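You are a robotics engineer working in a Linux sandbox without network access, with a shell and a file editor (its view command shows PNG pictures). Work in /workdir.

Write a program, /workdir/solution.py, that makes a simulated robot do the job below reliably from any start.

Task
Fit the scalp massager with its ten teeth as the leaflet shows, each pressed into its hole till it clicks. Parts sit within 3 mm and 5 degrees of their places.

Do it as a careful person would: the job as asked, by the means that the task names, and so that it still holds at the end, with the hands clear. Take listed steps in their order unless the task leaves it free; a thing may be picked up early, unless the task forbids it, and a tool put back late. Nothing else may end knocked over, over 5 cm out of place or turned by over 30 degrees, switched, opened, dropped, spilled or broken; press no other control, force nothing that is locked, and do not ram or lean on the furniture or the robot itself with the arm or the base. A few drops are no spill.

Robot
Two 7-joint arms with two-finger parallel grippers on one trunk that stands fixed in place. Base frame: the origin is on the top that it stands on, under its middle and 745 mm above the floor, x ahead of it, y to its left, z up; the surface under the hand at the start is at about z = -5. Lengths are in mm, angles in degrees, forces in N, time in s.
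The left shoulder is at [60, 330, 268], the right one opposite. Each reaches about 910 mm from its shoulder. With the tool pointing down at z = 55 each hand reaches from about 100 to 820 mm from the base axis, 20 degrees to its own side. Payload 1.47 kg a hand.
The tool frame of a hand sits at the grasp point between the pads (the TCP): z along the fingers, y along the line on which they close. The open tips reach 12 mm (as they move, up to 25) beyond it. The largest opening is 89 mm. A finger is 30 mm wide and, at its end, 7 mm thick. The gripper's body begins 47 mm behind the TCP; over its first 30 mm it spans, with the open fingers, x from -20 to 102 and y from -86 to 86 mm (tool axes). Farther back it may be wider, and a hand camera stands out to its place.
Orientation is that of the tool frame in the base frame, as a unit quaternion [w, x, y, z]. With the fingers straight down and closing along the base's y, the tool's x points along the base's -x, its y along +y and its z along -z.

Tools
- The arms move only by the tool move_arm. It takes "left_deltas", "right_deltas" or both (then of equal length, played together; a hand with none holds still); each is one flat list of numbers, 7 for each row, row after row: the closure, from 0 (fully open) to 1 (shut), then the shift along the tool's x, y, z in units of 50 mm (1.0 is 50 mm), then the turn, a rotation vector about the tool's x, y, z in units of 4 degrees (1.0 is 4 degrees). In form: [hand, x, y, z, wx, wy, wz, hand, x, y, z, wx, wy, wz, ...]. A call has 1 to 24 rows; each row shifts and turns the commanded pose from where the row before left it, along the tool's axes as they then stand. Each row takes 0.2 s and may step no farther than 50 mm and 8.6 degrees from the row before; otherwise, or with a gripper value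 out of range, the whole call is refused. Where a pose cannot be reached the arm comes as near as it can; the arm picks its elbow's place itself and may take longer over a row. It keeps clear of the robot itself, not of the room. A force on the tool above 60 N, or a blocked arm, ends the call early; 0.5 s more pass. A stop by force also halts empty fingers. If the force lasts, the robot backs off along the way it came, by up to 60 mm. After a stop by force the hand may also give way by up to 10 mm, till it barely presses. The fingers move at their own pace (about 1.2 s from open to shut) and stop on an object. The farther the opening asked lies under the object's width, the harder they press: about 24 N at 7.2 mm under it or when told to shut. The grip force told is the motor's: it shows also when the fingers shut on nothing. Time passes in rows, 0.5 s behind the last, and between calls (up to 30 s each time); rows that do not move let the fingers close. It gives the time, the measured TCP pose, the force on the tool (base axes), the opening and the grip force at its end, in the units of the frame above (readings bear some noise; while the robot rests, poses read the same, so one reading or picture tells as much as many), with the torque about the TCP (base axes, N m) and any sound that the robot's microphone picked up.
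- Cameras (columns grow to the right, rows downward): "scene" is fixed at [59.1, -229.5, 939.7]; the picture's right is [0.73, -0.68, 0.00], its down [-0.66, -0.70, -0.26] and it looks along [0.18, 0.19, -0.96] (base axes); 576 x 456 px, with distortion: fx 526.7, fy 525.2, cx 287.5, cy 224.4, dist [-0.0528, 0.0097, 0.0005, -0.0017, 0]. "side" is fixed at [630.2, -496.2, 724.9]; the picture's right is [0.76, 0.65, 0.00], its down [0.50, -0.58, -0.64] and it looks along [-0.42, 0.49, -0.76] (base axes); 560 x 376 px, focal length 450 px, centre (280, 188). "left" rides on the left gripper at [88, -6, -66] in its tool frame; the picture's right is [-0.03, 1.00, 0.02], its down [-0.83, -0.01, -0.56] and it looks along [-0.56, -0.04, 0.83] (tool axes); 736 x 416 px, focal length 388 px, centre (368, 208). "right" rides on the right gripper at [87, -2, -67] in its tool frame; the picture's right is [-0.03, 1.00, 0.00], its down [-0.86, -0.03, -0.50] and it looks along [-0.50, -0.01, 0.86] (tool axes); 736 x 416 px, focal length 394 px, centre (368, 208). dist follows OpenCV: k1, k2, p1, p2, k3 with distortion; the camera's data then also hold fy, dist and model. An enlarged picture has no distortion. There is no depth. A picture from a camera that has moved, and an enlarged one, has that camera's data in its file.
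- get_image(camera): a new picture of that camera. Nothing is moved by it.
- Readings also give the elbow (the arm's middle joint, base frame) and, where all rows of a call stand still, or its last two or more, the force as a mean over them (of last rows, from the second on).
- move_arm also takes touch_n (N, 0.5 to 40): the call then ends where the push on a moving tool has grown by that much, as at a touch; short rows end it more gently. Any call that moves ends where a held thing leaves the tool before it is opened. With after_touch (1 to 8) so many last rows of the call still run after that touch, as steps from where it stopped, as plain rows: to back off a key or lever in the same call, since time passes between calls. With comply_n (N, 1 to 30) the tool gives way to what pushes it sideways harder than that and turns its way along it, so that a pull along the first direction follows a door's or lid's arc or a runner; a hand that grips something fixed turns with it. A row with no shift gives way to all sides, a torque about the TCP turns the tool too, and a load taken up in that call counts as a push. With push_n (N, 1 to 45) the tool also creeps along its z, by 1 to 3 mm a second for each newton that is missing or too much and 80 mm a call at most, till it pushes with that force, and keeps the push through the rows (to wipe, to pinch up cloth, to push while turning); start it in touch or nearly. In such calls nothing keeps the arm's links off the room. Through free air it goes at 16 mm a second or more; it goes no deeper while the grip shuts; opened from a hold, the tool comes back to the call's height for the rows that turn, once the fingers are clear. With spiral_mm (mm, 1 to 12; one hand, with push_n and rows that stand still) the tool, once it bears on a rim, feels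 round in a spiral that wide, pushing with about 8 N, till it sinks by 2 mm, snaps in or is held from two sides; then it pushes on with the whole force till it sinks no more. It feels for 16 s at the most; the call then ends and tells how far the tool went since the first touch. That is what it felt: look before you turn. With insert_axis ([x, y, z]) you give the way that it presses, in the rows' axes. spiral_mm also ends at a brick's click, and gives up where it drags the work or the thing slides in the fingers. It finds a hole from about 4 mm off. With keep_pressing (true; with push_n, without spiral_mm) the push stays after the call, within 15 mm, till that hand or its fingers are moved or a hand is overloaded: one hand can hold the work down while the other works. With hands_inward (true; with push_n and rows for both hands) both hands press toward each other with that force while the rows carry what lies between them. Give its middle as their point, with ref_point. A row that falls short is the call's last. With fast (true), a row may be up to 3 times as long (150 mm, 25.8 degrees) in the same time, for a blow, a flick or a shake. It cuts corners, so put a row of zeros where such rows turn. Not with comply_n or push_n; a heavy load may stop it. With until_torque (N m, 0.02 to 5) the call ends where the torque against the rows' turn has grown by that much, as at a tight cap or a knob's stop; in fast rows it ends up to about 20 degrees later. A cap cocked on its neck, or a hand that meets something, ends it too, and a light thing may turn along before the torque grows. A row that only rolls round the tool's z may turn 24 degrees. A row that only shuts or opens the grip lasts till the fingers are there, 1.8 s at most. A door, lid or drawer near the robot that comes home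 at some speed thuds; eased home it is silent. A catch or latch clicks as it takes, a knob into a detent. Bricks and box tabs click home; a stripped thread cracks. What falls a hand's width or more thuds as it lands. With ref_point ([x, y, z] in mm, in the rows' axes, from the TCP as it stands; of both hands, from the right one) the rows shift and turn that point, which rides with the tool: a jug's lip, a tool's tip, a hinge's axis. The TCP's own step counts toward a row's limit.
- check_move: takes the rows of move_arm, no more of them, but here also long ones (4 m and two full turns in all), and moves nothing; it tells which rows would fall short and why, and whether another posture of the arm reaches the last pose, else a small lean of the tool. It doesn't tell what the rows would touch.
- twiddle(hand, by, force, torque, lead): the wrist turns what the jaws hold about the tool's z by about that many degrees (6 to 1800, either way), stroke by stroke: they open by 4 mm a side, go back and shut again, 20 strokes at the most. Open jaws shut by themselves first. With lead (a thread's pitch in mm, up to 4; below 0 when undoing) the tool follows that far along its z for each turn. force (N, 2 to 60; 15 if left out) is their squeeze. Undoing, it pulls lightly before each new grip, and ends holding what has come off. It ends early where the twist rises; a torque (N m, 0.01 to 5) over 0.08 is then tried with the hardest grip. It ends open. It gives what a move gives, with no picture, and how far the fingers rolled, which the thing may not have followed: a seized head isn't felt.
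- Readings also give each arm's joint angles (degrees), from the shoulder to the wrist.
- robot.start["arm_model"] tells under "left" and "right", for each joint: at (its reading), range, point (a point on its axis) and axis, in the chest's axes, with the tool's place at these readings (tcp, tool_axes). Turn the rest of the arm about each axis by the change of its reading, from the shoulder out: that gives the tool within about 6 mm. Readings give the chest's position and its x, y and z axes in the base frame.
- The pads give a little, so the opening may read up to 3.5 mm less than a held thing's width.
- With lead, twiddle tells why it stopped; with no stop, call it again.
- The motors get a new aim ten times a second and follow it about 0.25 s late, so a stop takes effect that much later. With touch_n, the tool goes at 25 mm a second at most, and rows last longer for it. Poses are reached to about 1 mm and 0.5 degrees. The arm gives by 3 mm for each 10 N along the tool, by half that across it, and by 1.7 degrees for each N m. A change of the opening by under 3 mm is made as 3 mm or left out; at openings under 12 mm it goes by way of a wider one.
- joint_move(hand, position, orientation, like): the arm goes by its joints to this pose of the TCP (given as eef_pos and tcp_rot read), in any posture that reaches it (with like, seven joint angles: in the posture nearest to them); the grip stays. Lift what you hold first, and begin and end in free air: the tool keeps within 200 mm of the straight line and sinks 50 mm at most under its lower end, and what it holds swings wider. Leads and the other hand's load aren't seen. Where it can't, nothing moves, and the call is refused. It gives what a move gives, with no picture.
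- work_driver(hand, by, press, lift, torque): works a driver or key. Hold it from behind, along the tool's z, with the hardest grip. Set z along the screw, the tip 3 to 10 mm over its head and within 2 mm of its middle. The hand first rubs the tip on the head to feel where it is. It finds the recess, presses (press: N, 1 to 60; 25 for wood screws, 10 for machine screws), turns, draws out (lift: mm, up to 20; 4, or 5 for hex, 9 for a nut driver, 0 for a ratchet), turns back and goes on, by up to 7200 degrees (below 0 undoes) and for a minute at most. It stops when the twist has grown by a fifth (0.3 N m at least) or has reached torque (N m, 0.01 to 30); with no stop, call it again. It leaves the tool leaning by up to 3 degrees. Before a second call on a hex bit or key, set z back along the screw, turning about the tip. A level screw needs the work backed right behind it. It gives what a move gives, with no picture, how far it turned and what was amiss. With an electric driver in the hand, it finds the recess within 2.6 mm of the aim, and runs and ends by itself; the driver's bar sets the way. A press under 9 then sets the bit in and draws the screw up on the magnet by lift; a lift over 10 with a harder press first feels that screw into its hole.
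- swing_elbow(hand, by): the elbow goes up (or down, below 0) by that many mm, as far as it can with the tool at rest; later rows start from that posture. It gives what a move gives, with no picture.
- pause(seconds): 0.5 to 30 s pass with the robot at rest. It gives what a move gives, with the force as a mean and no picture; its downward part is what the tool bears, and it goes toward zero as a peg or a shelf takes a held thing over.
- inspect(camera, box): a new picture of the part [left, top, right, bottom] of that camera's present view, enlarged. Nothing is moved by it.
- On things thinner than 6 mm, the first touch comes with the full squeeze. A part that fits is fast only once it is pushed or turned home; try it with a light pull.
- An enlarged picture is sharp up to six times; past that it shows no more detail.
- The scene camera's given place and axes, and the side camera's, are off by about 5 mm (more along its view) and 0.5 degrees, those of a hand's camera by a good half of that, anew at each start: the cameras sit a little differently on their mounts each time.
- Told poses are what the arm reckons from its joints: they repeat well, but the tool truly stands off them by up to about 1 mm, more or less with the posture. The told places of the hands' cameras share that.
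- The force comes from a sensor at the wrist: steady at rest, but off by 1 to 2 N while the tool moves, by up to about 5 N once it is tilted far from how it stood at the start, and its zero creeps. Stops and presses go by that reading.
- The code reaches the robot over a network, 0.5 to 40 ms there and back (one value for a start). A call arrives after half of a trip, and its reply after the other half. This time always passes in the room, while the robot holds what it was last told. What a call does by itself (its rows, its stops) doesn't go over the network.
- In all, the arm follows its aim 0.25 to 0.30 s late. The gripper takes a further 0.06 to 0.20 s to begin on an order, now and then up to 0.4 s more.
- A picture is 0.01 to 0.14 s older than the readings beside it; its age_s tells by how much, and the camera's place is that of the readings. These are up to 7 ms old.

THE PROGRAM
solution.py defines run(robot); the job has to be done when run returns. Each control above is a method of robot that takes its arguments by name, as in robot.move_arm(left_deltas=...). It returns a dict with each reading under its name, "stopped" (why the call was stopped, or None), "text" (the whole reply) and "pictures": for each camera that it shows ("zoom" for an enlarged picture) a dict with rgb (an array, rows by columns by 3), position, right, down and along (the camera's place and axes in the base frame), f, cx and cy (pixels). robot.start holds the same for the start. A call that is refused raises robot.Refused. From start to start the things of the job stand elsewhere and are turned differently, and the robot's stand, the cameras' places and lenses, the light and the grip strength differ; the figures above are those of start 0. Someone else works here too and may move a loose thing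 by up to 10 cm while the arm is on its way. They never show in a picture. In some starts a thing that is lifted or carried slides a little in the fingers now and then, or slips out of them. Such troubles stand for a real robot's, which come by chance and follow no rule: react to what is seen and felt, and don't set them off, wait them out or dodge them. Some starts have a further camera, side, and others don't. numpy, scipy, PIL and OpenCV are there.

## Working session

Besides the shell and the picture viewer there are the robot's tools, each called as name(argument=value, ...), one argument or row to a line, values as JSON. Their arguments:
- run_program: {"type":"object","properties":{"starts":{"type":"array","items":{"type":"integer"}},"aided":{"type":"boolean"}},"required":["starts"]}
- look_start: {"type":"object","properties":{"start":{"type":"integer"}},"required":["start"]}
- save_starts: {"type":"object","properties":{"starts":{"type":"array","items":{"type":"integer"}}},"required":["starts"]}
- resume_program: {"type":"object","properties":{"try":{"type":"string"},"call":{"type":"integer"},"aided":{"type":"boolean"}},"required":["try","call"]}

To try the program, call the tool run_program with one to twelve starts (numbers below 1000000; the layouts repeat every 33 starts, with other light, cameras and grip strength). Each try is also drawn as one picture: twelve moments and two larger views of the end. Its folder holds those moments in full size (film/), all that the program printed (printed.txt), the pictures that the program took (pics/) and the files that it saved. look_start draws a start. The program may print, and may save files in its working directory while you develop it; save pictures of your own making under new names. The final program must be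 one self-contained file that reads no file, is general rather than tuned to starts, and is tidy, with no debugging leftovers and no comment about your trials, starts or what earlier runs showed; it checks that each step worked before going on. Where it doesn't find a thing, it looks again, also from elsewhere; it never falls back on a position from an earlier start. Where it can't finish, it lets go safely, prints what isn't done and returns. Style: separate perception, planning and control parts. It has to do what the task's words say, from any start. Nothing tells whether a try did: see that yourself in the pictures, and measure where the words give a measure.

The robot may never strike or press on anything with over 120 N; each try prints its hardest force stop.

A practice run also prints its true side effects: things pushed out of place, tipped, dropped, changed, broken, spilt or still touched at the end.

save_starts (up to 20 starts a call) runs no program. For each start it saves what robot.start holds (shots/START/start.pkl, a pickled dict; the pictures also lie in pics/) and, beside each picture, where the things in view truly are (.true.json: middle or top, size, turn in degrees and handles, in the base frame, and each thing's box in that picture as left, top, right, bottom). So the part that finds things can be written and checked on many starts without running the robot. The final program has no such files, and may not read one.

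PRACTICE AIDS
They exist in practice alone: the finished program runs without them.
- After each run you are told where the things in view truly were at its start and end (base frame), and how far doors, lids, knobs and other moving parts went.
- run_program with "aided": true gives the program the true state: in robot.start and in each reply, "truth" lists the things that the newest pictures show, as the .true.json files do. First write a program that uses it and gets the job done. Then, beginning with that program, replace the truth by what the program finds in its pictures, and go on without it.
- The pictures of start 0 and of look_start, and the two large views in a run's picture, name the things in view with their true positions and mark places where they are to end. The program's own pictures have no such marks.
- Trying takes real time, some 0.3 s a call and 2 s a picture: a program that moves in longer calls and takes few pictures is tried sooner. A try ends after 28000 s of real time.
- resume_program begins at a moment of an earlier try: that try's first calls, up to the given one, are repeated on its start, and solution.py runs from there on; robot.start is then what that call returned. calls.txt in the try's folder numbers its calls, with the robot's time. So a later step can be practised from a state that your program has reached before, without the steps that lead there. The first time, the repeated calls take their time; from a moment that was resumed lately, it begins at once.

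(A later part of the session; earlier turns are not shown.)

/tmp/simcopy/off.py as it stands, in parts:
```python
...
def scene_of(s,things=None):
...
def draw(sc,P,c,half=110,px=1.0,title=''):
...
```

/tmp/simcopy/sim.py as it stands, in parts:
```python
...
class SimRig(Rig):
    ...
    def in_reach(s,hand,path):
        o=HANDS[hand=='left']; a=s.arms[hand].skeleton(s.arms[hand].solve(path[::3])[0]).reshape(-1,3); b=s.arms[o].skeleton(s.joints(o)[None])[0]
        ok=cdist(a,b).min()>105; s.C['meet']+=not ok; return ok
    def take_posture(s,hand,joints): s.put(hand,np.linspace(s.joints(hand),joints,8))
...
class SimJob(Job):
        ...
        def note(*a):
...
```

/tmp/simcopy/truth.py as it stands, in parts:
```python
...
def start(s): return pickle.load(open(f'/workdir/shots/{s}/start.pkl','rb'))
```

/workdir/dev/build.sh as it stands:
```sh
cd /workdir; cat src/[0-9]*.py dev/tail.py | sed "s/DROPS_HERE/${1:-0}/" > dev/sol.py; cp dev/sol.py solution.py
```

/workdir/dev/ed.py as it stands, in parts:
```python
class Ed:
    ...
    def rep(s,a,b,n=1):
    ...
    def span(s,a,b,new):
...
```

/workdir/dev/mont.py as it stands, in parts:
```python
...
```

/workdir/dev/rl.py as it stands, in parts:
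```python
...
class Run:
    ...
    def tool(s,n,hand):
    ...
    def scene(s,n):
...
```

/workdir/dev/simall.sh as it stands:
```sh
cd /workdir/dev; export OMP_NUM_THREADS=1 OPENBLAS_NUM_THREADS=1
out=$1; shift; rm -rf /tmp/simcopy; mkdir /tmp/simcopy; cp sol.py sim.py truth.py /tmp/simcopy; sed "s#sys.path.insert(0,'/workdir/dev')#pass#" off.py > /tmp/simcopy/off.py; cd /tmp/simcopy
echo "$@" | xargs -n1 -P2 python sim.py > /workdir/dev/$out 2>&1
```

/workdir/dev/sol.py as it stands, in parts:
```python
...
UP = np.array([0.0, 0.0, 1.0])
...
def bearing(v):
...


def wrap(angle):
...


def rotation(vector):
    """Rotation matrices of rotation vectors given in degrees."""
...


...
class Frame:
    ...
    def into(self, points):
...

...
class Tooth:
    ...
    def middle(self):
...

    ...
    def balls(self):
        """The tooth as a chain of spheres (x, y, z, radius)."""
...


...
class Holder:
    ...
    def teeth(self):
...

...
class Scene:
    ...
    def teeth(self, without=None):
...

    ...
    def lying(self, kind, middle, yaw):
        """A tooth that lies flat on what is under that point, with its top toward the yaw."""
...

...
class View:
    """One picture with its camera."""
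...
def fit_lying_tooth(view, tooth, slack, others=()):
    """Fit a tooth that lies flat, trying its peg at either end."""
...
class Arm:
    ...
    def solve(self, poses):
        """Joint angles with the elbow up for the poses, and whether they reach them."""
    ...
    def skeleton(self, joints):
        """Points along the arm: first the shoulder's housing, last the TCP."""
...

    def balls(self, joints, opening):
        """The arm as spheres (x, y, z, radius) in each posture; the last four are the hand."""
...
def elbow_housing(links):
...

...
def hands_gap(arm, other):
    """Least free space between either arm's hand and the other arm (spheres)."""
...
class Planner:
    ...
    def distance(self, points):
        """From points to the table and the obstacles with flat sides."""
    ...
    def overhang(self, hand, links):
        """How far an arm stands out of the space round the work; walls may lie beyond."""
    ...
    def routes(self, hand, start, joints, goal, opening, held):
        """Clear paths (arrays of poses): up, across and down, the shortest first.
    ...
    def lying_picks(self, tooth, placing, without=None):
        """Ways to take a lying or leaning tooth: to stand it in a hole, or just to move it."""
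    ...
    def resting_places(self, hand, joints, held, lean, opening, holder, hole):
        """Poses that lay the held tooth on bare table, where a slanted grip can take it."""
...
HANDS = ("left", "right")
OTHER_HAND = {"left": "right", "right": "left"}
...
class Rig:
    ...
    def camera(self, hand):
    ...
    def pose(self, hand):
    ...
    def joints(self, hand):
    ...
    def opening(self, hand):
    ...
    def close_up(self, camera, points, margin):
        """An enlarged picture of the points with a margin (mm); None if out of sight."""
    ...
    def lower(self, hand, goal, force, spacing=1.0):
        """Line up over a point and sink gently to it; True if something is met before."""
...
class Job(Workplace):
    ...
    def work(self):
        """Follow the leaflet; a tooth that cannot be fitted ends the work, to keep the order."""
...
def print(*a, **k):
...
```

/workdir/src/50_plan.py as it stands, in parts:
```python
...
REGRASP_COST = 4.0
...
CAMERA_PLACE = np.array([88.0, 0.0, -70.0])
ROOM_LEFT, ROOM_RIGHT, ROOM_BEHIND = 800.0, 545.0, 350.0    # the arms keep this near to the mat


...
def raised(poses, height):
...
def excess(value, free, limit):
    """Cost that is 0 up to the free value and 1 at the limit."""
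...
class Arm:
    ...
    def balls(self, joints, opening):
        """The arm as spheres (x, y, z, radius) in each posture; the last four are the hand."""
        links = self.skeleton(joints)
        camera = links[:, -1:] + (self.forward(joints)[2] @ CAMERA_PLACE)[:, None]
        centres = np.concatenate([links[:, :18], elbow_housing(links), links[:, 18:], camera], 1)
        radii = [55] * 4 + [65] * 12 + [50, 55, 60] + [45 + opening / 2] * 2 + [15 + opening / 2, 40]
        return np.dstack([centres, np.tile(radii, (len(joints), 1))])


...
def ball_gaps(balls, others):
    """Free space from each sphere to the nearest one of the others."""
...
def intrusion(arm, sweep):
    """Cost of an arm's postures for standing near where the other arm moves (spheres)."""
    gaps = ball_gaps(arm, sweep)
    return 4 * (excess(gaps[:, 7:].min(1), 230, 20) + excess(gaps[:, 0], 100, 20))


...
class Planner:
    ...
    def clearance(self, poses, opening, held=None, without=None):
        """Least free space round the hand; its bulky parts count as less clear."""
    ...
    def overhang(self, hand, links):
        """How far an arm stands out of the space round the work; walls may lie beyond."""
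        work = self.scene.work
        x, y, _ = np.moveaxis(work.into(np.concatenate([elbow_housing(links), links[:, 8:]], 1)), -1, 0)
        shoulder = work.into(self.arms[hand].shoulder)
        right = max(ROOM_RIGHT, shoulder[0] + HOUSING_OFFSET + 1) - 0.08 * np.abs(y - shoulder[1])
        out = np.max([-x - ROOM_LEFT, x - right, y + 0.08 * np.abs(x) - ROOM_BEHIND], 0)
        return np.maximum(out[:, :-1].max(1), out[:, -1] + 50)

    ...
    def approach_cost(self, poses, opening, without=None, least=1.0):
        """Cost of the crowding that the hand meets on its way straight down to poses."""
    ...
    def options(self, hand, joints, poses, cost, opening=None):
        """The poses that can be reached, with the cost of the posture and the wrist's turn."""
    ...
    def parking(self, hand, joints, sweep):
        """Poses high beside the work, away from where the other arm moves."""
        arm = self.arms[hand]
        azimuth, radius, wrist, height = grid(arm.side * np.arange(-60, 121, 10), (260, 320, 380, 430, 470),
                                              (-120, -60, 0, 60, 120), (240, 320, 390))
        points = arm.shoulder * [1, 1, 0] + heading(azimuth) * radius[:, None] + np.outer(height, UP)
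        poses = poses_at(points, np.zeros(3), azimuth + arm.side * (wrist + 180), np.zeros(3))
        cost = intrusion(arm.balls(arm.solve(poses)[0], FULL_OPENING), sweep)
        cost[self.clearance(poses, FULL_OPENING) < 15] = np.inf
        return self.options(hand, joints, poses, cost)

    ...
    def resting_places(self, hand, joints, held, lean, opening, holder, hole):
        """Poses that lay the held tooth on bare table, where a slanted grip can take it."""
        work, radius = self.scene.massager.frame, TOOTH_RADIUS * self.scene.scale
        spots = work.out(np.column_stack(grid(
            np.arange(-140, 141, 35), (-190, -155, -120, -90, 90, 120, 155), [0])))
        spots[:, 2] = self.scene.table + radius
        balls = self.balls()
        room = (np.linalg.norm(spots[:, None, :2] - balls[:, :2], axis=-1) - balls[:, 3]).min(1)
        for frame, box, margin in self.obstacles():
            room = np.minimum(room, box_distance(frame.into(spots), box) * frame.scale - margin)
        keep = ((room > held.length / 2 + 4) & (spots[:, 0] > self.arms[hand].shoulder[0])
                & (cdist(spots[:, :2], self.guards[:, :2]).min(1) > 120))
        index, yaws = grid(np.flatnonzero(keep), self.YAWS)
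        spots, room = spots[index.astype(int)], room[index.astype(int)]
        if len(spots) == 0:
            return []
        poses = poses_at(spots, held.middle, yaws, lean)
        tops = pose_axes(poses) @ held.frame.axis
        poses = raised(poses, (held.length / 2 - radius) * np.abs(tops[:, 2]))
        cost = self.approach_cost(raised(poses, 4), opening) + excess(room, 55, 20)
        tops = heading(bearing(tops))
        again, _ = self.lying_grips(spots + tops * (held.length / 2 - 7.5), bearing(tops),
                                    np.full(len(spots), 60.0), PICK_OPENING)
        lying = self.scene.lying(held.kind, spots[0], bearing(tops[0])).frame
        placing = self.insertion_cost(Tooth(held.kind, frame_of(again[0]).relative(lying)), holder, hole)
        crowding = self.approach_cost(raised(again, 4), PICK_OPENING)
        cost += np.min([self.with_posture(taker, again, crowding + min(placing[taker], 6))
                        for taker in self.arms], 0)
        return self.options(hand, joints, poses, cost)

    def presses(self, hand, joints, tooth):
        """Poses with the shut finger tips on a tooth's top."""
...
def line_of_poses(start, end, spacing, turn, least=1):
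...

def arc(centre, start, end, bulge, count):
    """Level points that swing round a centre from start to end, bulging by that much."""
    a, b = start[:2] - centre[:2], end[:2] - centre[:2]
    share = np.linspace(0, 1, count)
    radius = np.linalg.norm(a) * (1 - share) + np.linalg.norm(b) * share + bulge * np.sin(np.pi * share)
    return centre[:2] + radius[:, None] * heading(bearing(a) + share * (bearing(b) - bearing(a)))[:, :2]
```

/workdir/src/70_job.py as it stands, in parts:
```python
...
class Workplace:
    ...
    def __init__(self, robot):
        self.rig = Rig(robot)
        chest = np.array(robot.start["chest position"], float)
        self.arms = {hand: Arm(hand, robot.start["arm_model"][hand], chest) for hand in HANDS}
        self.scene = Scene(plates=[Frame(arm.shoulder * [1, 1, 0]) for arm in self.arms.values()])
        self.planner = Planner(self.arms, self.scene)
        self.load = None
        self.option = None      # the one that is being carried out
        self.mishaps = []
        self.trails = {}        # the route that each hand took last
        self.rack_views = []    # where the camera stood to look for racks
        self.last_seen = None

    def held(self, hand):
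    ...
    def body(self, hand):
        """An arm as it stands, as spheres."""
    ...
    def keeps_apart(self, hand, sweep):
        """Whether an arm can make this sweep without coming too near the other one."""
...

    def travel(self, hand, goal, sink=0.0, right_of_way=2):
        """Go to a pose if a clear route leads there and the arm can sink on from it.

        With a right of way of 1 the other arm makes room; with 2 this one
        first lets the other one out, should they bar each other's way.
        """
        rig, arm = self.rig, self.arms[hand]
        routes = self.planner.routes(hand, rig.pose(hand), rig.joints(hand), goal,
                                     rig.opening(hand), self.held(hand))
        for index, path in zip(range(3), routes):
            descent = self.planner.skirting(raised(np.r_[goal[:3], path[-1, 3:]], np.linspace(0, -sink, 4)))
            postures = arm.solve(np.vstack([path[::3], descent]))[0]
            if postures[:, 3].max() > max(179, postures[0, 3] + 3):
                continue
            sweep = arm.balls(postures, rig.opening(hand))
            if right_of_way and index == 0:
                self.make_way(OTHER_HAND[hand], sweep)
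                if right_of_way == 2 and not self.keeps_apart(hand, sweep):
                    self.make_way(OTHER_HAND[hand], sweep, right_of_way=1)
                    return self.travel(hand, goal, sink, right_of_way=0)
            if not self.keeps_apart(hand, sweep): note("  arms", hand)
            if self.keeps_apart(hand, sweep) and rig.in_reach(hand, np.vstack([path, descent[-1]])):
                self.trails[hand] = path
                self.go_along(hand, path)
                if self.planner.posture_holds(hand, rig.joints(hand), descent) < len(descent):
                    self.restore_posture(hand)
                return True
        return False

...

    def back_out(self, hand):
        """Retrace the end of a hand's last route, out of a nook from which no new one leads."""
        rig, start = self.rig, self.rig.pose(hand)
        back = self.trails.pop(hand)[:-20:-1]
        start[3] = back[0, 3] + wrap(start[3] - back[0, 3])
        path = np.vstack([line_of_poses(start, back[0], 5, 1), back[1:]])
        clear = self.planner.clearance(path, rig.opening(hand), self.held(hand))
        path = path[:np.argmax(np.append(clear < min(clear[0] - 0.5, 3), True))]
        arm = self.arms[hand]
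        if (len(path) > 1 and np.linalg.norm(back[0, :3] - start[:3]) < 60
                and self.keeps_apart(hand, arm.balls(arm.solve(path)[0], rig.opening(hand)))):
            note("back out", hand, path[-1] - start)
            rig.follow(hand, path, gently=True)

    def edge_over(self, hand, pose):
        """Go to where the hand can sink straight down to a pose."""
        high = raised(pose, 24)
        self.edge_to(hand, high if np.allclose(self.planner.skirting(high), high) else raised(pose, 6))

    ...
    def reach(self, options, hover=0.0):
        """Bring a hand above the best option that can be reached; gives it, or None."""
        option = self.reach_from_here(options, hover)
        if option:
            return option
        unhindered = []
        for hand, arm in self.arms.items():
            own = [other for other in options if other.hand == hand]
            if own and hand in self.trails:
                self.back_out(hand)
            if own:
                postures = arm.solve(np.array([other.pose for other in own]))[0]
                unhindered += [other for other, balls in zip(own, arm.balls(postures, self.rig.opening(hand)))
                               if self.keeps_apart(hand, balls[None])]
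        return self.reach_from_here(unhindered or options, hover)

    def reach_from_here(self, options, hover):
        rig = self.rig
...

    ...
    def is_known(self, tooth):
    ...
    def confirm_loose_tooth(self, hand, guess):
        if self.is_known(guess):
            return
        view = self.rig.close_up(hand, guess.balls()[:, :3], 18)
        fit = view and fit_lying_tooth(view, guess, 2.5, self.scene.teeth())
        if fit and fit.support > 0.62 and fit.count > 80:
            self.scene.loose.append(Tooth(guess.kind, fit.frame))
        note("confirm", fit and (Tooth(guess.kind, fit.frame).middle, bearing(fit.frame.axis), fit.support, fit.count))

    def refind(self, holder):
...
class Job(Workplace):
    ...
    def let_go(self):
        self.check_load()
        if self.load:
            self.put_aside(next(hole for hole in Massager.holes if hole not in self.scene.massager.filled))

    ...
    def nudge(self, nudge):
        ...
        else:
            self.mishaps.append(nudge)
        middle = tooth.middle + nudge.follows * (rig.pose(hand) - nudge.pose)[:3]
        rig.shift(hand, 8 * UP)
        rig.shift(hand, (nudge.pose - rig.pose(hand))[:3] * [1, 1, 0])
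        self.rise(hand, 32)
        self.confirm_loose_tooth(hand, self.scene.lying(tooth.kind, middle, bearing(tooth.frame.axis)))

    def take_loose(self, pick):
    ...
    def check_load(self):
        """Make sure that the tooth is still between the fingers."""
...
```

View /workdir/dev/m.png

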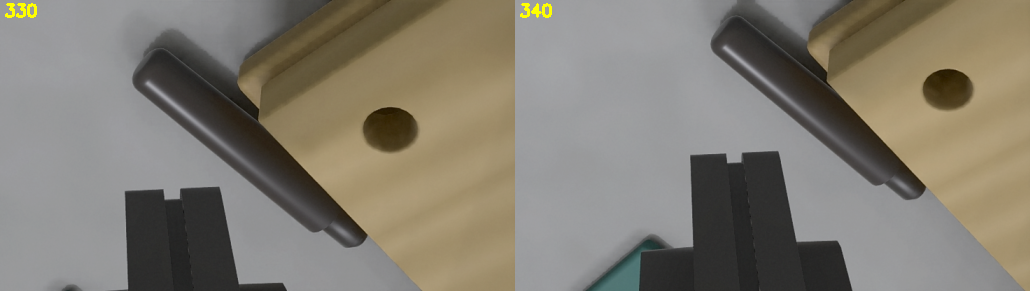

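```bash
cd /workdir/dev; python - <<'E'
from rl import *
r=Run('32_159'); sc,P,st=scene_of(93)
for n in (332,338,459):
    while 'left_joint angles' not in r.calls[n][2]: n-=1
    x=r.calls[n][2]; a,b=[P.arms[h].balls(np.array([x[h+'_joint angles']]),10)[0] for h in HANDS]
    D=cdist(a[:,:3],b[:,:3]); G=D-a[:,3:]-b[:,3]; print(n,D.min().round(),G.min().round(),np.unravel_index(G.argmin(),G.shape))
for s in (93,159,27,60,126,192,225,15,48,81,114,147,180,16,49,82,115,148,181,18,84,22,88,13,79):
    st=start(s); L=P.arms['right'].skeleton(np.array([st['right_joint angles']])); sc=scene_of({27:93,15:81,16:82,18:84,22:88,13:79}[s%33])[0]
    print(s,s%33,round(sc.work.into(np.concatenate([elbow_housing(L),L],1))[0,:,0].max()-sc.work.into(P.arms['right'].shoulder)[0]),end=' | ')
E
grep -n "Arm(\|Planner(" ../src/*.py | cut -c1-160
```

```text
332 115.0 -5.0 (np.int64(0), np.int64(15))
338 116.0 -4.0 (np.int64(0), np.int64(15))
459 114.0 -6.0 (np.int64(0), np.int64(15))
93 27 64 | 159 27 59 | 27 27 64 | 60 27 55 | 126 27 55 | 192 27 56 | 225 27 58 | 15 15 57 | 48 15 60 | 81 15 56 | 114 15 54 | 147 15 53 | 180 15 53 | 16 16 56 | 49 16 55 | 82 16 65 | 115 16 60 | 148 16 56 | 181 16 54 | 18 18 51 | 84 18 54 | 22 22 53 | 88 22 64 | 13 13 54 | 79 13 45 | ../src/50_plan.py:600:            surroundings = Planner(self.arms, rest)
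../src/50_plan.py:608:                after = Planner(self.arms, replace(scene, racks=rest.racks + [moved]))
../src/70_job.py:20:        self.arms = {hand: Arm(hand, robot.start["arm_model"][hand], chest) for hand in HANDS}
../src/70_job.py:22:        self.planner = Planner(self.arms, self.scene)
```

```bash
cd /workdir/dev; python - <<'E'
from ed import Ed
with Ed('50_plan.py') as e:
    e.rep("HOUSING_OFFSET + 1) - 0.08","COLUMN_ROOM) - 0.08")
    e.rep("ROOM_LEFT, ROOM_RIGHT, ROOM_BEHIND = 800.0, 545.0, 350.0    # the arms keep this near to the mat\n",
          "# The arms keep this near to the mat, or else to the right arm's column.\nROOM_LEFT, ROOM_RIGHT, ROOM_BEHIND, ROOM_BEFORE, COLUMN_ROOM = 800.0, 545.0, 350.0, 720.0, 55.0\n")
    e.rep("y + 0.08 * np.abs(x) - ROOM_BEHIND], 0)","y + 0.08 * np.abs(x) - ROOM_BEHIND, -y - ROOM_BEFORE], 0)")
    e.rep('''    """Cost of an arm's postures for standing near where the other arm moves (spheres)."""
    gaps = ball_gaps(arm, sweep)
    return 4 * (excess(gaps[:, 7:].min(1), 230, 20) + excess(gaps[:, 0], 100, 20))
''','''    """Cost of an arm's postures for standing near, or over, where the other arm moves (spheres)."""
    flatter = np.array([1, 1, 0.6, 1])
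    links, housing = ball_gaps(arm[:, 7:] * flatter, sweep * flatter), ball_gaps(arm[:, 0], sweep)
    return 4 * (excess(links.min(1), 220, 10) + excess(housing, 100, 20))
''')
    e.rep("np.arange(-60, 121, 10)","np.arange(-60, 151, 10)")
with Ed('70_job.py') as e:
    e.rep('''        if self.is_known(guess):
            return
        view = self.rig.close_up(hand, guess.balls()[:, :3], 18)
        fit = view and fit_lying_tooth(view, guess, 2.5, self.scene.teeth())
        if fit and fit.support > 0.62 and fit.count > 80:
            self.scene.loose.append(Tooth(guess.kind, fit.frame))
        note("confirm", fit and (Tooth(guess.kind, fit.frame).middle, bearing(fit.frame.axis), fit.support, fit.count))
''','''        """Add a lying tooth to the scene if a close-up bears it out; gives it, or None."""
        view = None if self.is_known(guess) else self.rig.close_up(hand, guess.balls()[:, :3], 18)
        fit = view and fit_lying_tooth(view, guess, 2.5, self.scene.teeth())
        note("confirm", fit and (Tooth(guess.kind, fit.frame).middle, bearing(fit.frame.axis), fit.support, fit.count))
        if not fit or fit.support <= 0.62 or fit.count <= 80:
            return None
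        self.scene.loose.append(Tooth(guess.kind, fit.frame))
        return self.scene.loose[-1]
''')
    e.rep('''        else:
            self.mishaps.append(nudge)
''','')
    e.rep('''        self.confirm_loose_tooth(hand, self.scene.lying(tooth.kind, middle, bearing(tooth.frame.axis)))
''','''        seen = self.confirm_loose_tooth(hand, self.scene.lying(tooth.kind, middle, bearing(tooth.frame.axis)))
        if seen is None or np.linalg.norm(seen.middle - tooth.middle) < 2.5:
            self.mishaps.append(nudge)
''')
E
sed -i 's/min()>105/min()>117/' sim.py; sh build.sh; python - <<'E'
from rl import *
for s,px in ((15,(300,25)),(16,(130,95)),(93,(490,150))):
    sc,P,st=scene_of(s); v=View(st['pictures']['scene']); q=np.array(px)*v.size/[480,340]*[480/576,1] 
    r=v.camera.axes@np.r_[(np.array(px)*v.size/[576,456]-v.size/2)/st['pictures']['scene']['f'],1]; p=v.camera.origin+r*(-750-v.camera.origin[2])/r[2]; print(s,sc.work.into(p).round())
print([ (s,[int(sc.work.into(P.arms[h].tool.origin)[1]) for h in HANDS]) for s in range(33) for sc,P,_ in [scene_of(s)] if min(sc.work.into(P.arms[h].tool.origin)[1] for h in HANDS)<-250])
E
sh simall.sh s1.txt 93 159 84 88 81 82 79 94 114 181 126 48 192 150 2 4 7 14 19 21 26 30 17 10 23 25 29 0; cat s1.txt
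```

```text
15 [ -330. -1257.  -750.]
16 [  -97. -1416.  -750.]
93 [ -562. -1209.  -750.]
[(18, [-253, 270])]
Still running in the background as job /tmp/bash_jobs.1000/ab1e3d48e8a2 (pid 12088).
```

```bash
cat /workdir/dev/s1.txt
```

```text
93 L27 done 10 sh 536 X 583 +46 t467 cpu80 option=41 park=20 arms=3
159 L27 done 10 sh 544 X 586 +41 t464 cpu81 option=41 park=22 arms=3
88 L22 done 10 sh 493 X 537 +43 t504 cpu79 option=41 park=22 nudged=1
84 L18 done 10 sh 497 X 548 +51 t545 cpu98 option=41 park=24 dragged=1
81 L15 done 10 sh 524 X 560 +36 t418 cpu59 option=38 park=14
82 L16 done 10 sh 516 X 557 +41 t423 cpu74 option=39 park=18 nudged=1
79 L13 done 10 sh 481 X 514 +33 t510 cpu62 option=41 park=18 nudged=1 arms=2
94 L28 done 10 sh 487 X 549 +61 t539 cpu84 option=40 park=22
114 L15 done 10 sh 538 X 564 +25 t407 cpu68 option=38 park=17
181 L16 done 10 sh 526 X 562 +36 t407 cpu70 option=39 park=14 dragged=1
126 L27 done 10 sh 529 X 568 +38 t481 cpu79 option=41 park=20 arms=3
48 L15 done 10 sh 545 X 573 +27 t403 cpu59 option=36 meet=1 park=17
192 L27 done 10 sh 537 X 585 +47 t443 cpu77 option=41 park=21 arms=3
150 L18 done 10 sh 492 X 509 +17 t543 cpu95 option=41 park=24 dragged=1 arms=2
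2 L2 done 10 sh 472 X 481 +8 t429 cpu57 option=39 park=19 nudged=1
7 L7 done 10 sh 451 X 541 +89 t406 cpu43 option=38 park=12
14 L14 done 10 sh 462 X 547 +84 t387 cpu55 option=41 park=6 nudged=1
4 L4 done 10 sh 447 X 540 +93 t561 cpu136 option=44 park=20 nudged=4
19 L19 done 10 sh 461 X 550 +89 t384 cpu47 option=38 park=12
  FAIL hole 3 of the far row could not be fitted
21 L21 done 0 sh 457 X 549 +92 t432 cpu61 option=56 park=3
26 L26 done 10 sh 460 X 550 +89 t426 cpu54 option=36 park=16
30 L30 done 10 sh 473 X 539 +66 t386 cpu64 option=41 park=5 nudged=1
17 L17 done 10 sh 412 X 553 +140 t511 cpu114 option=47 park=16 nudged=2 dragged=1
10 L10 done 10 sh 331 X 533 +201 t400 cpu81 option=53 park=4 arms=6 nudged=2
  FAIL hole 3 of the near row could not be fitted
25 L25 done 1 sh 365 X 499 +134 t127 cpu30 option=12 park=5 nudged=2 there is no place to lay the tooth down.=3
23 L23 done 10 sh 350 X 547 +197 t375 cpu64 option=41 park=11 dragged=1
29 L29 done 10 sh -257 X 258 +515 t335 cpu41 option=39 park=8 arms=3
0 L0 done 10 sh 210 X 393 +183 t348 cpu47 option=40 park=10
```

```bash
cd /workdir/dev; export OMP_NUM_THREADS=1 OPENBLAS_NUM_THREADS=1; (V=1 timeout 300 python sim.py 25 > a1.txt 2>&1 &); V=1 timeout 300 python sim.py 21 > a2.txt 2>&1; grep -v "depth\|^top\|posture\|touch" a2.txt | cut -c1-110 | sed -n 7,20p; echo;  grep -v "depth\|^top\|posture\|touch" a1.txt | cut -c1-110 | sed -n 7,24p
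```

```text
option Option left 0.839 [192.5 -100.6 179.9 180.0 0 0] None  
park right 3.4 0.251 [375.1 -385.6 390.0 -250.0]
option Option left 0.329 [230.5 260.7 245.3 255.0 29.0 -7.8] None  
option Pick left 4.9 [339.1 261.3 22.1 -103.0 0 0] 24.0 [-0 0 20.1] False
option Option left 2.9 [290.9 -68.3 22.2 120.0 1.04 0.6] None  
option Pick right 2.6 [282.4 -53.5 23.2 120.0 -52.0 -30.0] 24.0 [-13.0 0 20.1] True
option Pick right 2.7 [282.0 -52.9 24.2 120.0 -47.6 -27.5] 24.0 [-12.8 0 20.7] True
option Pick left 4.5 [290.7 -68.0 22.1 120.0 0 0] 24.0 [-0 0 20.1] False
option Option left 2.6 [290.9 -68.3 22.2 120.0 1.04 0.6] None  
option Pick left 4.5 [290.7 -68.0 22.1 120.0 0 0] 24.0 [-0 0 20.1] False
option Option left 2.6 [290.9 -68.3 22.2 120.0 1.04 0.6] None  
option Pick left 4.5 [290.7 -68.0 22.1 120.0 0 0] 24.0 [-0 0 20.1] False
option Option left 2.6 [290.9 -68.3 22.2 120.0 1.04 0.6] None  
option Pick left 4.5 [290.7 -68.0 22.1 120.0 0 0] 24.0 [-0 0 20.1] False

park right 4.8 1.11 [316.2 -375.0 390.0 -70.0]
option Option left 0.331 [158.5 221.1 243.7 255.0 14.5 -3.9] None  
option Pick left 3.8 [193.5 134.9 19.9 -168.0 11.4 -53.8] 24.0 [-12.7 0 20.5] True
option Option left 0.967 [141.5 50.4 45.9 113.0 33.3 14.1] None  
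option Option right 0.586 [132.8 71.0 68.0 345.0 0 0] 0  
park left 10.9 0.196 [-154.9 702.5 240.0 300.0]
option Nudge left 13.2 [188.3 276.2 27.7 270.0 0 26.0] 0  
park right 1.7 0.032 [304.4 -38.8 390.0 -10.0]
nudged -1.2 [0 12.0 -1.4] [0 12.0 0] [0 0 0]
option Nudge right 12.6 [188.3 277.2 27.7 270.0 0 26.0] 0  
park left 10.4 1.7 [-346.9 565.1 240.0 450.0]
nudged -1.2 [0 22.0 -1.4] [0 22.0 0] [0 0 0]
option Pick right 9.2 [180.0 289.8 19.5 -90.0 20.0 0] 49.8 [-11.0 0 19.0] False
At hole 3 of the near row: there is no place to lay the tooth down.
At hole 3 of the near row: there is no place to lay the tooth down.
At hole 3 of the near row: there is no place to lay the tooth down.
  FAIL hole 3 of the near row could not be fitted
25 L25 done 1 sh 365 X 499 +134 t127 cpu29 option=12 park=5 nudged=2 there is no place to lay the tooth down.=
```

```bash
cd /workdir/dev; cat > t39.py <<'E'
from sim import *
j=SimJob(25); j.t0=time.process_time(); sc,P=j.scene,j.planner
t=max(sc.loose,key=lambda t:t.middle[1]); sc.loose=[sc.lying('short',np.array([183,288,0]),180)]
ps=P.lying_picks(sc.loose[0],P.any_sequel); p=min(ps,key=lambda p:p.cost); print(p.hand,p.cost,p.pose,p.opening); sc.loose=[]
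cv2.imwrite('m.png',draw(sc,P,sc.massager.frame.origin,330,0.7))
lean=rotation(-p.pose[3]*UP)@np.r_[p.pose[4:],0]
oa,ow=P.approach_cost,P.with_posture
def a(*x,**k): r=oa(*x,**k); print('  approach',len(r),np.isfinite(r).sum()); return r
def w(h,*x,**k): r=ow(h,*x,**k); print('  post',h,np.isfinite(x[1]).sum(),np.isfinite(r).sum()); return r
P.approach_cost,P.with_posture=a,w
for h in HANDS: print(h,len(P.resting_places(h,j.rig.joints(h),p.held,lean,51,sc.massager,('near',3))))
j=SimJob(21); P=j.planner; arm=P.arms['right']
s=np.array([375.1,-385.6,390,-250,0,0]); g=np.array([282.4,-53.5,61,120,-52,-30]); J=arm.solve(np.array([s,g]))[0]; print(J, P.overhang('right',arm.skeleton(J)))
op=P.passable
def pa(h,ps): 
    L=arm.skeleton(ps); print('   oh',P.overhang(h,L).max().round(),'tw',np.abs(ps[:,6]).max().round(),'bend',ps[:,3].max().round(),'d',P.distance(L[:,8:17]).min().round()); return op(h,ps)
P.passable=pa
print(len(list(P.routes('right',s,J[0],g,24,None))))
E
python t39.py
```

```text
right 9.099640134242554 [183.  291.8  19.5 270.   20.   -0. ] 49.76943907156673
  approach 96 10
  approach 24 14
  post left 14 9
  post right 14 10
  approach 96 5
  post left 5 0
  post right 5 1
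  post left 0 0
left 0
  approach 96 10
  approach 24 14
  post left 14 9
  post right 14 10
  approach 96 5
  post left 5 0
  post right 5 1
  post right 0 0
right 0
[[-10.  -29.   -0.  117.4  -0.   91.6  60. ]
 [ 75.3  29.    0.1 119.9 -37.8  83.7 158.6]] [  -4.7 -204.6]
   oh 71.0 tw 159.0 bend 150.0 d 119.0
   oh 39.0 tw 159.0 bend 143.0 d 119.0
   oh 71.0 tw 156.0 bend 148.0 d 149.0
   oh 39.0 tw 156.0 bend 142.0 d 149.0
   oh 72.0 tw 154.0 bend 146.0 d 179.0
   oh 40.0 tw 154.0 bend 140.0 d 179.0
   oh 71.0 tw 151.0 bend 143.0 d 219.0
   oh 40.0 tw 151.0 bend 137.0 d 200.0
   oh 88.0 tw 159.0 bend 154.0 d 119.0
   oh 88.0 tw 156.0 bend 152.0 d 149.0
   oh 71.0 tw 147.0 bend 140.0 d 249.0
   oh 39.0 tw 147.0 bend 134.0 d 219.0
   oh 89.0 tw 154.0 bend 150.0 d 179.0
   oh 17.0 tw 151.0 bend 126.0 d 157.0
   oh 89.0 tw 151.0 bend 147.0 d 219.0
   oh 70.0 tw 142.0 bend 134.0 d 281.0
   oh 39.0 tw 142.0 bend 129.0 d 250.0
   oh 17.0 tw 147.0 bend 123.0 d 181.0
   oh 88.0 tw 147.0 bend 143.0 d 249.0
   oh 65.0 tw 134.0 bend 128.0 d 311.0
   oh 36.0 tw 134.0 bend 123.0 d 288.0
   oh 18.0 tw 142.0 bend 120.0 d 217.0
   oh 86.0 tw 142.0 bend 137.0 d 282.0
   oh 18.0 tw 134.0 bend 118.0 d 261.0
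   oh 81.0 tw 134.0 bend 131.0 d 319.0
   oh 76.0 tw 142.0 bend 117.0 d 191.0
   oh 76.0 tw 134.0 bend 117.0 d 241.0
0
```

View /workdir/dev/m.png

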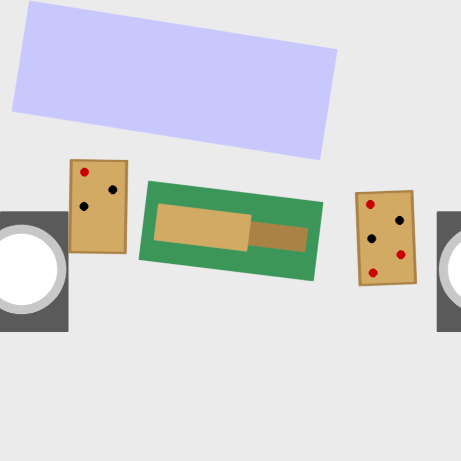

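```bash
cd /workdir/dev; python - <<'E'
from ed import Ed
with Ed('50_plan.py') as e:
    e.rep("np.arange(-140, 141, 35), (-190","np.arange(-245, 246, 35), (-190")
    e.rep('''        cost = self.approach_cost(raised(poses, 4), opening) + excess(room, 55, 20)
''','''        cost = (self.approach_cost(raised(poses, 4), opening) + excess(room, 55, 20)
                + excess(np.abs(work.into(spots)[:, 0]), 140, 220))
''')
    e.rep('''                        for taker in self.arms], 0)
        return self.options(hand, joints, poses, cost)

    def presses''','''                        for taker in self.arms], 0, initial=4 * REGRASP_COST)
        return self.options(hand, joints, poses, cost)

    def presses''')
with Ed('70_job.py') as e:
    e.rep("self.trails = {}        # the route that each hand took last","self.trails = {hand: self.rig.pose(hand)[None] for hand in HANDS}   # the way each hand came")
    e.rep('''    def travel(self, hand, goal, sink=0.0, right_of_way=2):''','''    def way_back(self, hand):
        """A path from where a hand is back along the way that it came, as far as that is clear."""
        start, trail = self.rig.pose(hand), self.trails[hand][::-1]
        if np.linalg.norm(trail[0, :3] - start[:3]) > 60:
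            return start[None]
        start[3] = trail[0, 3] + wrap(start[3] - trail[0, 3])
        path = np.vstack([line_of_poses(start, trail[0], 5, 1), trail[1:]])
        clear = self.planner.clearance(path, self.rig.opening(hand), self.held(hand))
        return path[:np.argmax(np.append(clear < min(clear[0] - 0.5, 3), True))]

    def routes(self, hand, goal):
        """Routes to a goal: from here, then (to get out of a nook) from farther and farther back."""
        rig = self.rig
        onward = partial(self.planner.routes, hand, goal=goal, opening=rig.opening(hand), held=self.held(hand))
        yield from onward(rig.pose(hand), rig.joints(hand))
        back = self.way_back(hand)
        for count in sorted({min(count, len(back)) for count in (20, 40, 70)} - {1}):
            turning_point = back[count - 1:count]
            for route in onward(turning_point[0], self.arms[hand].solve(turning_point)[0][0]):
                yield joined(back[:count], route)

    def travel(self, hand, goal, sink=0.0, right_of_way=2):''')
    e.rep('''        routes = self.planner.routes(hand, rig.pose(hand), rig.joints(hand), goal,
                                     rig.opening(hand), self.held(hand))
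        for index, path in zip(range(3), routes):''','''        for index, path in zip(range(3), self.routes(hand, goal)):''')
    e.rep("                self.trails[hand] = path\n","                self.trails[hand] = joined(self.way_back(hand)[::-1], path)[-70:]\n")
    e.span("    def back_out(self, hand):","    def edge_over(self","")
    e.span("        if option:\n            return option\n        unhindered","    def reach_from_here",'''        return option or self.reach_from_here(list(self.unhindered(options)), hover)

    def unhindered(self, options):
        """Those options that keep clear of the other arm where it stands now."""
        for hand in sorted({option.hand for option in options}):
            arm, own = self.arms[hand], [option for option in options if option.hand == hand]
            bodies = arm.balls(arm.solve(np.array([option.pose for option in own]))[0], self.rig.opening(hand))
            yield from (option for option, body in zip(own, bodies) if self.keeps_apart(hand, body[None]))

''')
    e.rep('''        self.check_load()
        rig.lower(hand, raised(option.pose, 8)''','''        self.check_load()
        self.shunned.append(option)     # if the tooth has to be laid down again, then elsewhere
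        rig.lower(hand, raised(option.pose, 8)''')
with Ed('50_plan.py') as e:
    e.rep('''def arc(centre''','''def joined(path, sequel):
    """A path and another that begins at its end, with the yaw counted on."""
    turns = round((path[-1, 3] - sequel[0, 3]) / 360)
    return np.vstack([path, sequel[1:] + 360 * turns * np.eye(6)[3]])


def arc(centre''')
E
cat ed.py | head -20; sed -i 's/self\.mishaps/self.shunned/g; s/reach_from_here/reach_any/g' ../src/70_job.py sim.py; sed -i 's/        self.shunned = \[\]$/        self.shunned = []       # options that went wrong, or are not to be repeated/' ../src/70_job.py; grep -n "def reach(" -A16 ../src/70_job.py; grep -n "def edge_over" -B4 -A2 ../src/70_job.py; sh build.sh; sh simall.sh s2.txt 21 25 17 10 4 50; cat s2.txt
```

```text
class Ed:
    def __init__(s,p): s.p='/workdir/src/'+p; s.s=open(s.p).read()
    def rep(s,a,b,n=1):
        assert a in s.s,a
        s.s=s.s.replace(a,b,n); return s
    def span(s,a,b,new):
        i=s.s.index(a); j=s.s.index(b,i) if b else len(s.s); s.s=s.s[:i]+new+s.s[j:]; return s
    def __enter__(s): return s
    def __exit__(s,t,*a):
        if t is None: open(s.p,'w').write(s.s)
175:    def reach(self, options, hover=0.0):
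176-        """Bring a hand above the best option that can be reached; gives it, or None."""
177-        option = self.reach_any(options, hover)
178-        return option or self.reach_any(list(self.unhindered(options)), hover)
179-
180-    def unhindered(self, options):
181-        """Those options that keep clear of the other arm where it stands now."""
182-        for hand in sorted({option.hand for option in options}):
183-            arm, own = self.arms[hand], [option for option in options if option.hand == hand]
184-            bodies = arm.balls(arm.solve(np.array([option.pose for option in own]))[0], self.rig.opening(hand))
185-            yield from (option for option, body in zip(own, bodies) if self.keeps_apart(hand, body[None]))
186-
187-    def reach_any(self, options, hover):
188-        rig = self.rig
189-        for option in self.in_turn(options, 10):
190-            hand, goal = option.hand, raised(option.pose, hover)
191-            note("option", type(option).__name__, hand, option.cost, option.pose, option.opening, getattr(option, "pinch", ""), getattr(option, "upright", ""))
151-        if clear.min() < min(clear[0], 0) - 1:
152-            raise Setback(f"something is in the {hand} hand's way")
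153-        self.rig.follow(hand, path, gently=True)
154-
155:    def edge_over(self, hand, pose):
156-        """Go to where the hand can sink straight down to a pose."""
157-        high = raised(pose, 24)
21 L21 done 10 sh 457 X 551 +93 t474 cpu66 option=40 park=15
17 L17 done 10 sh 412 X 553 +140 t548 cpu97 option=42 park=21 dragged=1 nudged=1
10 L10 done 10 sh 331 X 543 +212 t477 cpu83 option=42 park=9 arms=6 nudged=2
  FAIL 
25 L25 done 1 sh 365 X 499 +134 t127 cpu248 option=72 park=5 nudged=2 arms=180
50 L17 done 10 sh 409 X 548 +139 t545 cpu101 option=42 park=23 dragged=1 nudged=1
4 L4 done 10 sh 447 X 540 +93 t561 cpu140 option=44 park=20 nudged=4
```

```bash
cd /workdir/dev; cat > t40.py <<'E'
from sim import *
j=SimJob(25); j.t0=time.process_time(); n=[0]
ok=j.keeps_apart
def ka(hand,sweep):
    r=ok(hand,sweep)
    if not r and j.load:
        o=j.body(OTHER_HAND[hand]); A=ball_gaps(sweep[:,-4:],o); B=ball_gaps(o[:,-4:],sweep)
        print(hand,'now',hands_gap(j.body(hand),o).round(),'A',A.min().round(),np.unravel_index(A.argmin(),A.shape),len(A),'which',ball_gaps(o,sweep[:,-4:]).argmin(),'B',B.min().round(),j.rig.joints('left'),A.min(1)[:8]); n[0]+=1
        if n[0]>3: raise SystemExit
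    return r
j.keeps_apart=ka
j.work()
E
python t40.py
```

```text
right now 63.0 A 0.0 (np.int64(4), np.int64(3)) 44 which 0 B 459.0 [-150.    -0.3    0.   115.3    0.    65.   120. ] [63.1 40.3 20.9  6.7  0.   2.5  1.5  3.1]
right now 63.0 A 0.0 (np.int64(4), np.int64(3)) 44 which 0 B 459.0 [-150.    -0.3    0.   115.3    0.    65.   120. ] [63.1 40.3 20.9  6.7  0.   2.5  1.5  3.1]
right now 63.0 A 0.0 (np.int64(4), np.int64(3)) 44 which 0 B 459.0 [-150.    -0.3    0.   115.3    0.    65.   120. ] [63.1 40.3 20.9  6.7  0.   2.5  1.5  3.1]
right now 63.0 A 0.0 (np.int64(4), np.int64(3)) 44 which 0 B 459.0 [-150.    -0.3    0.   115.3    0.    65.   120. ] [63.1 40.3 20.9  6.7  0.   2.5  1.5  3.1]
```

```bash
cd /workdir/dev; python - <<'E'
from ed import Ed
with Ed('70_job.py') as e:
    e.rep("yield from onward(rig.pose(hand), rig.joints(hand))","yield from itertools.islice(onward(rig.pose(hand), rig.joints(hand)), 3)")
    e.rep('''            turning_point = back[count - 1:count]
            for route in onward(turning_point[0], self.arms[hand].solve(turning_point)[0][0]):
''','''            joints = self.arms[hand].solve(back[count - 1:count])[0][0]
            for route in itertools.islice(onward(back[count - 1], joints), 1):
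''')
    e.rep("zip(range(3), self.routes(hand, goal))","enumerate(self.routes(hand, goal))")
    e.rep('"""Routes to a goal: from here','"""A few routes to a goal: from here')
E
sh build.sh; export OMP_NUM_THREADS=1; V=1 timeout 400 python sim.py 25 > a1.txt 2>&1; grep -v "depth\|^top\|posture\|touch" a1.txt | uniq -c | cut -c5-110 | sed -n '17,28p;$p'
```

```text
  1 park left 10.4 1.7 [-346.9 565.1 240.0 450.0]
  1 nudged -1.2 [0 22.0 -1.4] [0 22.0 0] [0 0 0]
  1 option Pick right 9.2 [180.0 289.8 19.5 -90.0 20.0 0] 49.8 [-11.0 0 19.0] False
  1 option Option right 18.0 [248.7 -161.8 19.5 285.0 19.6 4.0] None  
  3   arms right
  1 option Pick left 6.3 [252.4 -164.8 22.3 194.8 7.7 -29.0] 24.0 [-10.8 0 22.0] False
  1 park right 9.2 1.2 [304.4 -418.8 390.0 -80.0]
  1 option Option left 4.6 [216.3 -161.9 22.3 150.0 -15.6 -27.0] None  
  1 option Pick right 3.9 [233.7 -172.0 19.8 -30.0 27.5 47.6] 24.0 [-12.7 0 20.5] True
  1 park left 7.9 0 [259.3 163.0 320.0 260.0]
  1 option Option right 1.7 [126.3 97.6 47.9 218.0 -22.3 28.5] None  
  1 park left 7.9 0.495 [-174.9 737.1 240.0 420.0]
  1 25 L25 done 3 sh 365 X 552 +187 t293 cpu261 option=72 park=12 nudged=2 arms=203
```

```bash
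cd /workdir/dev; grep -v "depth\|^top\|posture\|touch" a1.txt | uniq -c | cut -c5-110 | sed -n '29,46p'
```

```text
  1 option Option right 0.743 [108.6 83.8 68.0 225.0 0 0] 0  
  1 elbow right 34.0 12.0
  1 option Pick left 1.9 [155.1 -164.2 61.2 240.0 -10.4 6.0] 24.0 [0 0 21.8] True
  1 park right 9.2 0.251 [304.4 -418.8 390.0 -260.0]
  1 option Option left 0.976 [134.6 85.8 64.8 83.0 11.9 -1.5] None  
  1 option Option right 0.666 [135.1 90.3 76.1 180.0 0 0] 0  
  1 park left 10.7 0.128 [-174.9 737.1 240.0 300.0]
  1 option Pick right 2.3 [204.0 240.2 61.7 0 0 0] 24.0 [5.0 0 21.8] True
  1 park left 2.9 1.6 [-299.9 632.2 240.0 320.0]
  1 option Option right 0.791 [129.8 46.9 65.3 -97.0 0 0] None  
  4   arms right
  1 option Option right 0.926 [131.1 46.9 65.3 -82.0 0 0] None  
  4   arms right
  1 option Option right 1.03 [128.5 47.2 65.3 248.0 0 0] None  
  4   arms right
  1 option Option right 1.8 [132.4 47.2 65.3 -67.0 0 0] None  
  4   arms right
  1 option Option right 2.1 [127.4 47.8 65.3 233.0 0 0] None  
```

```bash
cd /workdir/dev; python - <<'E'
from ed import Ed
with Ed('50_plan.py') as e:
    e.rep('''        """The arm as spheres (x, y, z, radius) in each posture; the last four are the hand."""
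''','''        """The arm as spheres (x, y, z, radius) in each posture; the last four are the hand.

        Those of the shoulder are slim, since the robot guards it by itself.
        """
''')
    e.rep("radii = [55] * 4 + [65] * 12 +","radii = [35] * 4 + [42] * 2 + [65] * 10 +")
    e.rep("excess(housing, 100, 20)","excess(housing, 120, 40)")
with Ed('70_job.py') as e:
    e.rep("            postures = arm.solve(np.vstack([path[::3], descent]))[0]\n            if postures[:, 3].max()","            postures = arm.solve(np.vstack([path[::3], descent, raised(descent[0], sink)]))[0]\n            if postures[:-1, 3].max()")
E
sh build.sh; sh simall.sh s1.txt 25 58 91 43 76 109 56 1 67 3 5 6 8 9 11 12 20 24 31 32 83 116 62 17 10 23 93 159; cat s1.txt
```

```text
Still running in the background as job /tmp/bash_jobs.1000/dfd5541abb41 (pid 12574).
```

```bash
cat /workdir/dev/s1.txt; cat /workdir/dev/build.sh; wc -l /workdir/src/*.py /workdir/dev/tail.py
```

```text
25 L25 done 10 sh 365 X 552 +187 t551 cpu125 option=42 park=16 nudged=2
58 L25 done 10 sh 365 X 553 +187 t584 cpu128 option=44 park=18 nudged=2
43 L10 done 10 sh 343 X 549 +206 t401 cpu65 option=37 park=11 nudged=1 unseen=1
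91 L25 done 10 sh 365 X 553 +187 t563 cpu128 option=42 park=19 nudged=2
76 L10 done 10 sh 343 X 547 +204 t476 cpu85 option=40 park=13 nudged=2
109 L10 done 10 sh 343 X 538 +195 t468 cpu83 option=40 park=13 nudged=2
56 L23 done 10 sh 349 X 518 +168 t402 cpu71 option=39 park=13 dragged=1
1 L1 done 10 sh 321 X 548 +227 t389 cpu75 option=41 park=12 nudged=1
67 L1 done 10 sh 320 X 548 +228 t379 cpu75 option=41 park=12 nudged=1
5 L5 done 10 sh 231 X 444 +212 t348 cpu72 option=38 meet=2 park=13
3 L3 done 10 sh 196 X 368 +172 t410 cpu104 option=42 park=12 nudged=2
6 L6 done 10 sh 199 X 355 +156 t346 cpu34 option=40 meet=1 park=7
8 L8 done 10 sh 438 X 583 +144 t386 cpu44 option=38 park=15
9 L9 done 10 sh 186 X 416 +230 t347 cpu32 option=40 park=4
11 L11 done 10 sh 213 X 372 +158 t342 cpu30 option=38 park=9
12 L12 done 10 sh 200 X 398 +197 t358 cpu53 option=39 meet=4 park=8 dragged=1
20 L20 done 10 sh 122 X 334 +211 t339 cpu27 option=38 park=8
31 L31 done 10 sh 219 X 449 +229 t321 cpu31 option=38 park=11
24 L24 done 10 sh 172 X 368 +195 t348 cpu36 option=36 park=10
32 L32 done 10 sh 147 X 539 +392 t353 cpu40 option=38 park=11
83 L17 done 10 sh 404 X 548 +143 t564 cpu97 option=42 park=21 dragged=1 nudged=1
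116 L17 done 10 sh 409 X 548 +138 t556 cpu95 option=42 park=22 dragged=1 nudged=1
62 L29 done 10 sh -257 X 253 +510 t325 cpu37 option=38 park=7
10 L10 done 10 sh 331 X 546 +214 t493 cpu75 option=40 park=12 nudged=2
17 L17 done 10 sh 412 X 553 +140 t552 cpu90 option=42 park=21 dragged=1 nudged=1
23 L23 done 10 sh 350 X 547 +197 t407 cpu61 option=39 park=13 dragged=1
93 L27 done 10 sh 536 X 587 +50 t468 cpu72 option=41 park=22 arms=6
159 L27 done 10 sh 544 X 586 +41 t476 cpu74 option=41 meet=4 park=24 arms=8
cd /workdir; cat src/[0-9]*.py dev/tail.py | sed "s/DROPS_HERE/${1:-0}/" > dev/sol.py; cp dev/sol.py solution.py
    30 /workdir/src/00_head.py
   117 /workdir/src/05_geometry.py
   200 /workdir/src/10_models.py
   190 /workdir/src/20_view.py
   162 /workdir/src/30_find.py
   211 /workdir/src/40_measure.py
   113 /workdir/src/45_stray.py
   690 /workdir/src/50_plan.py
   198 /workdir/src/60_rig.py
   832 /workdir/src/70_job.py
   102 /workdir/dev/tail.py
  2845 total
```

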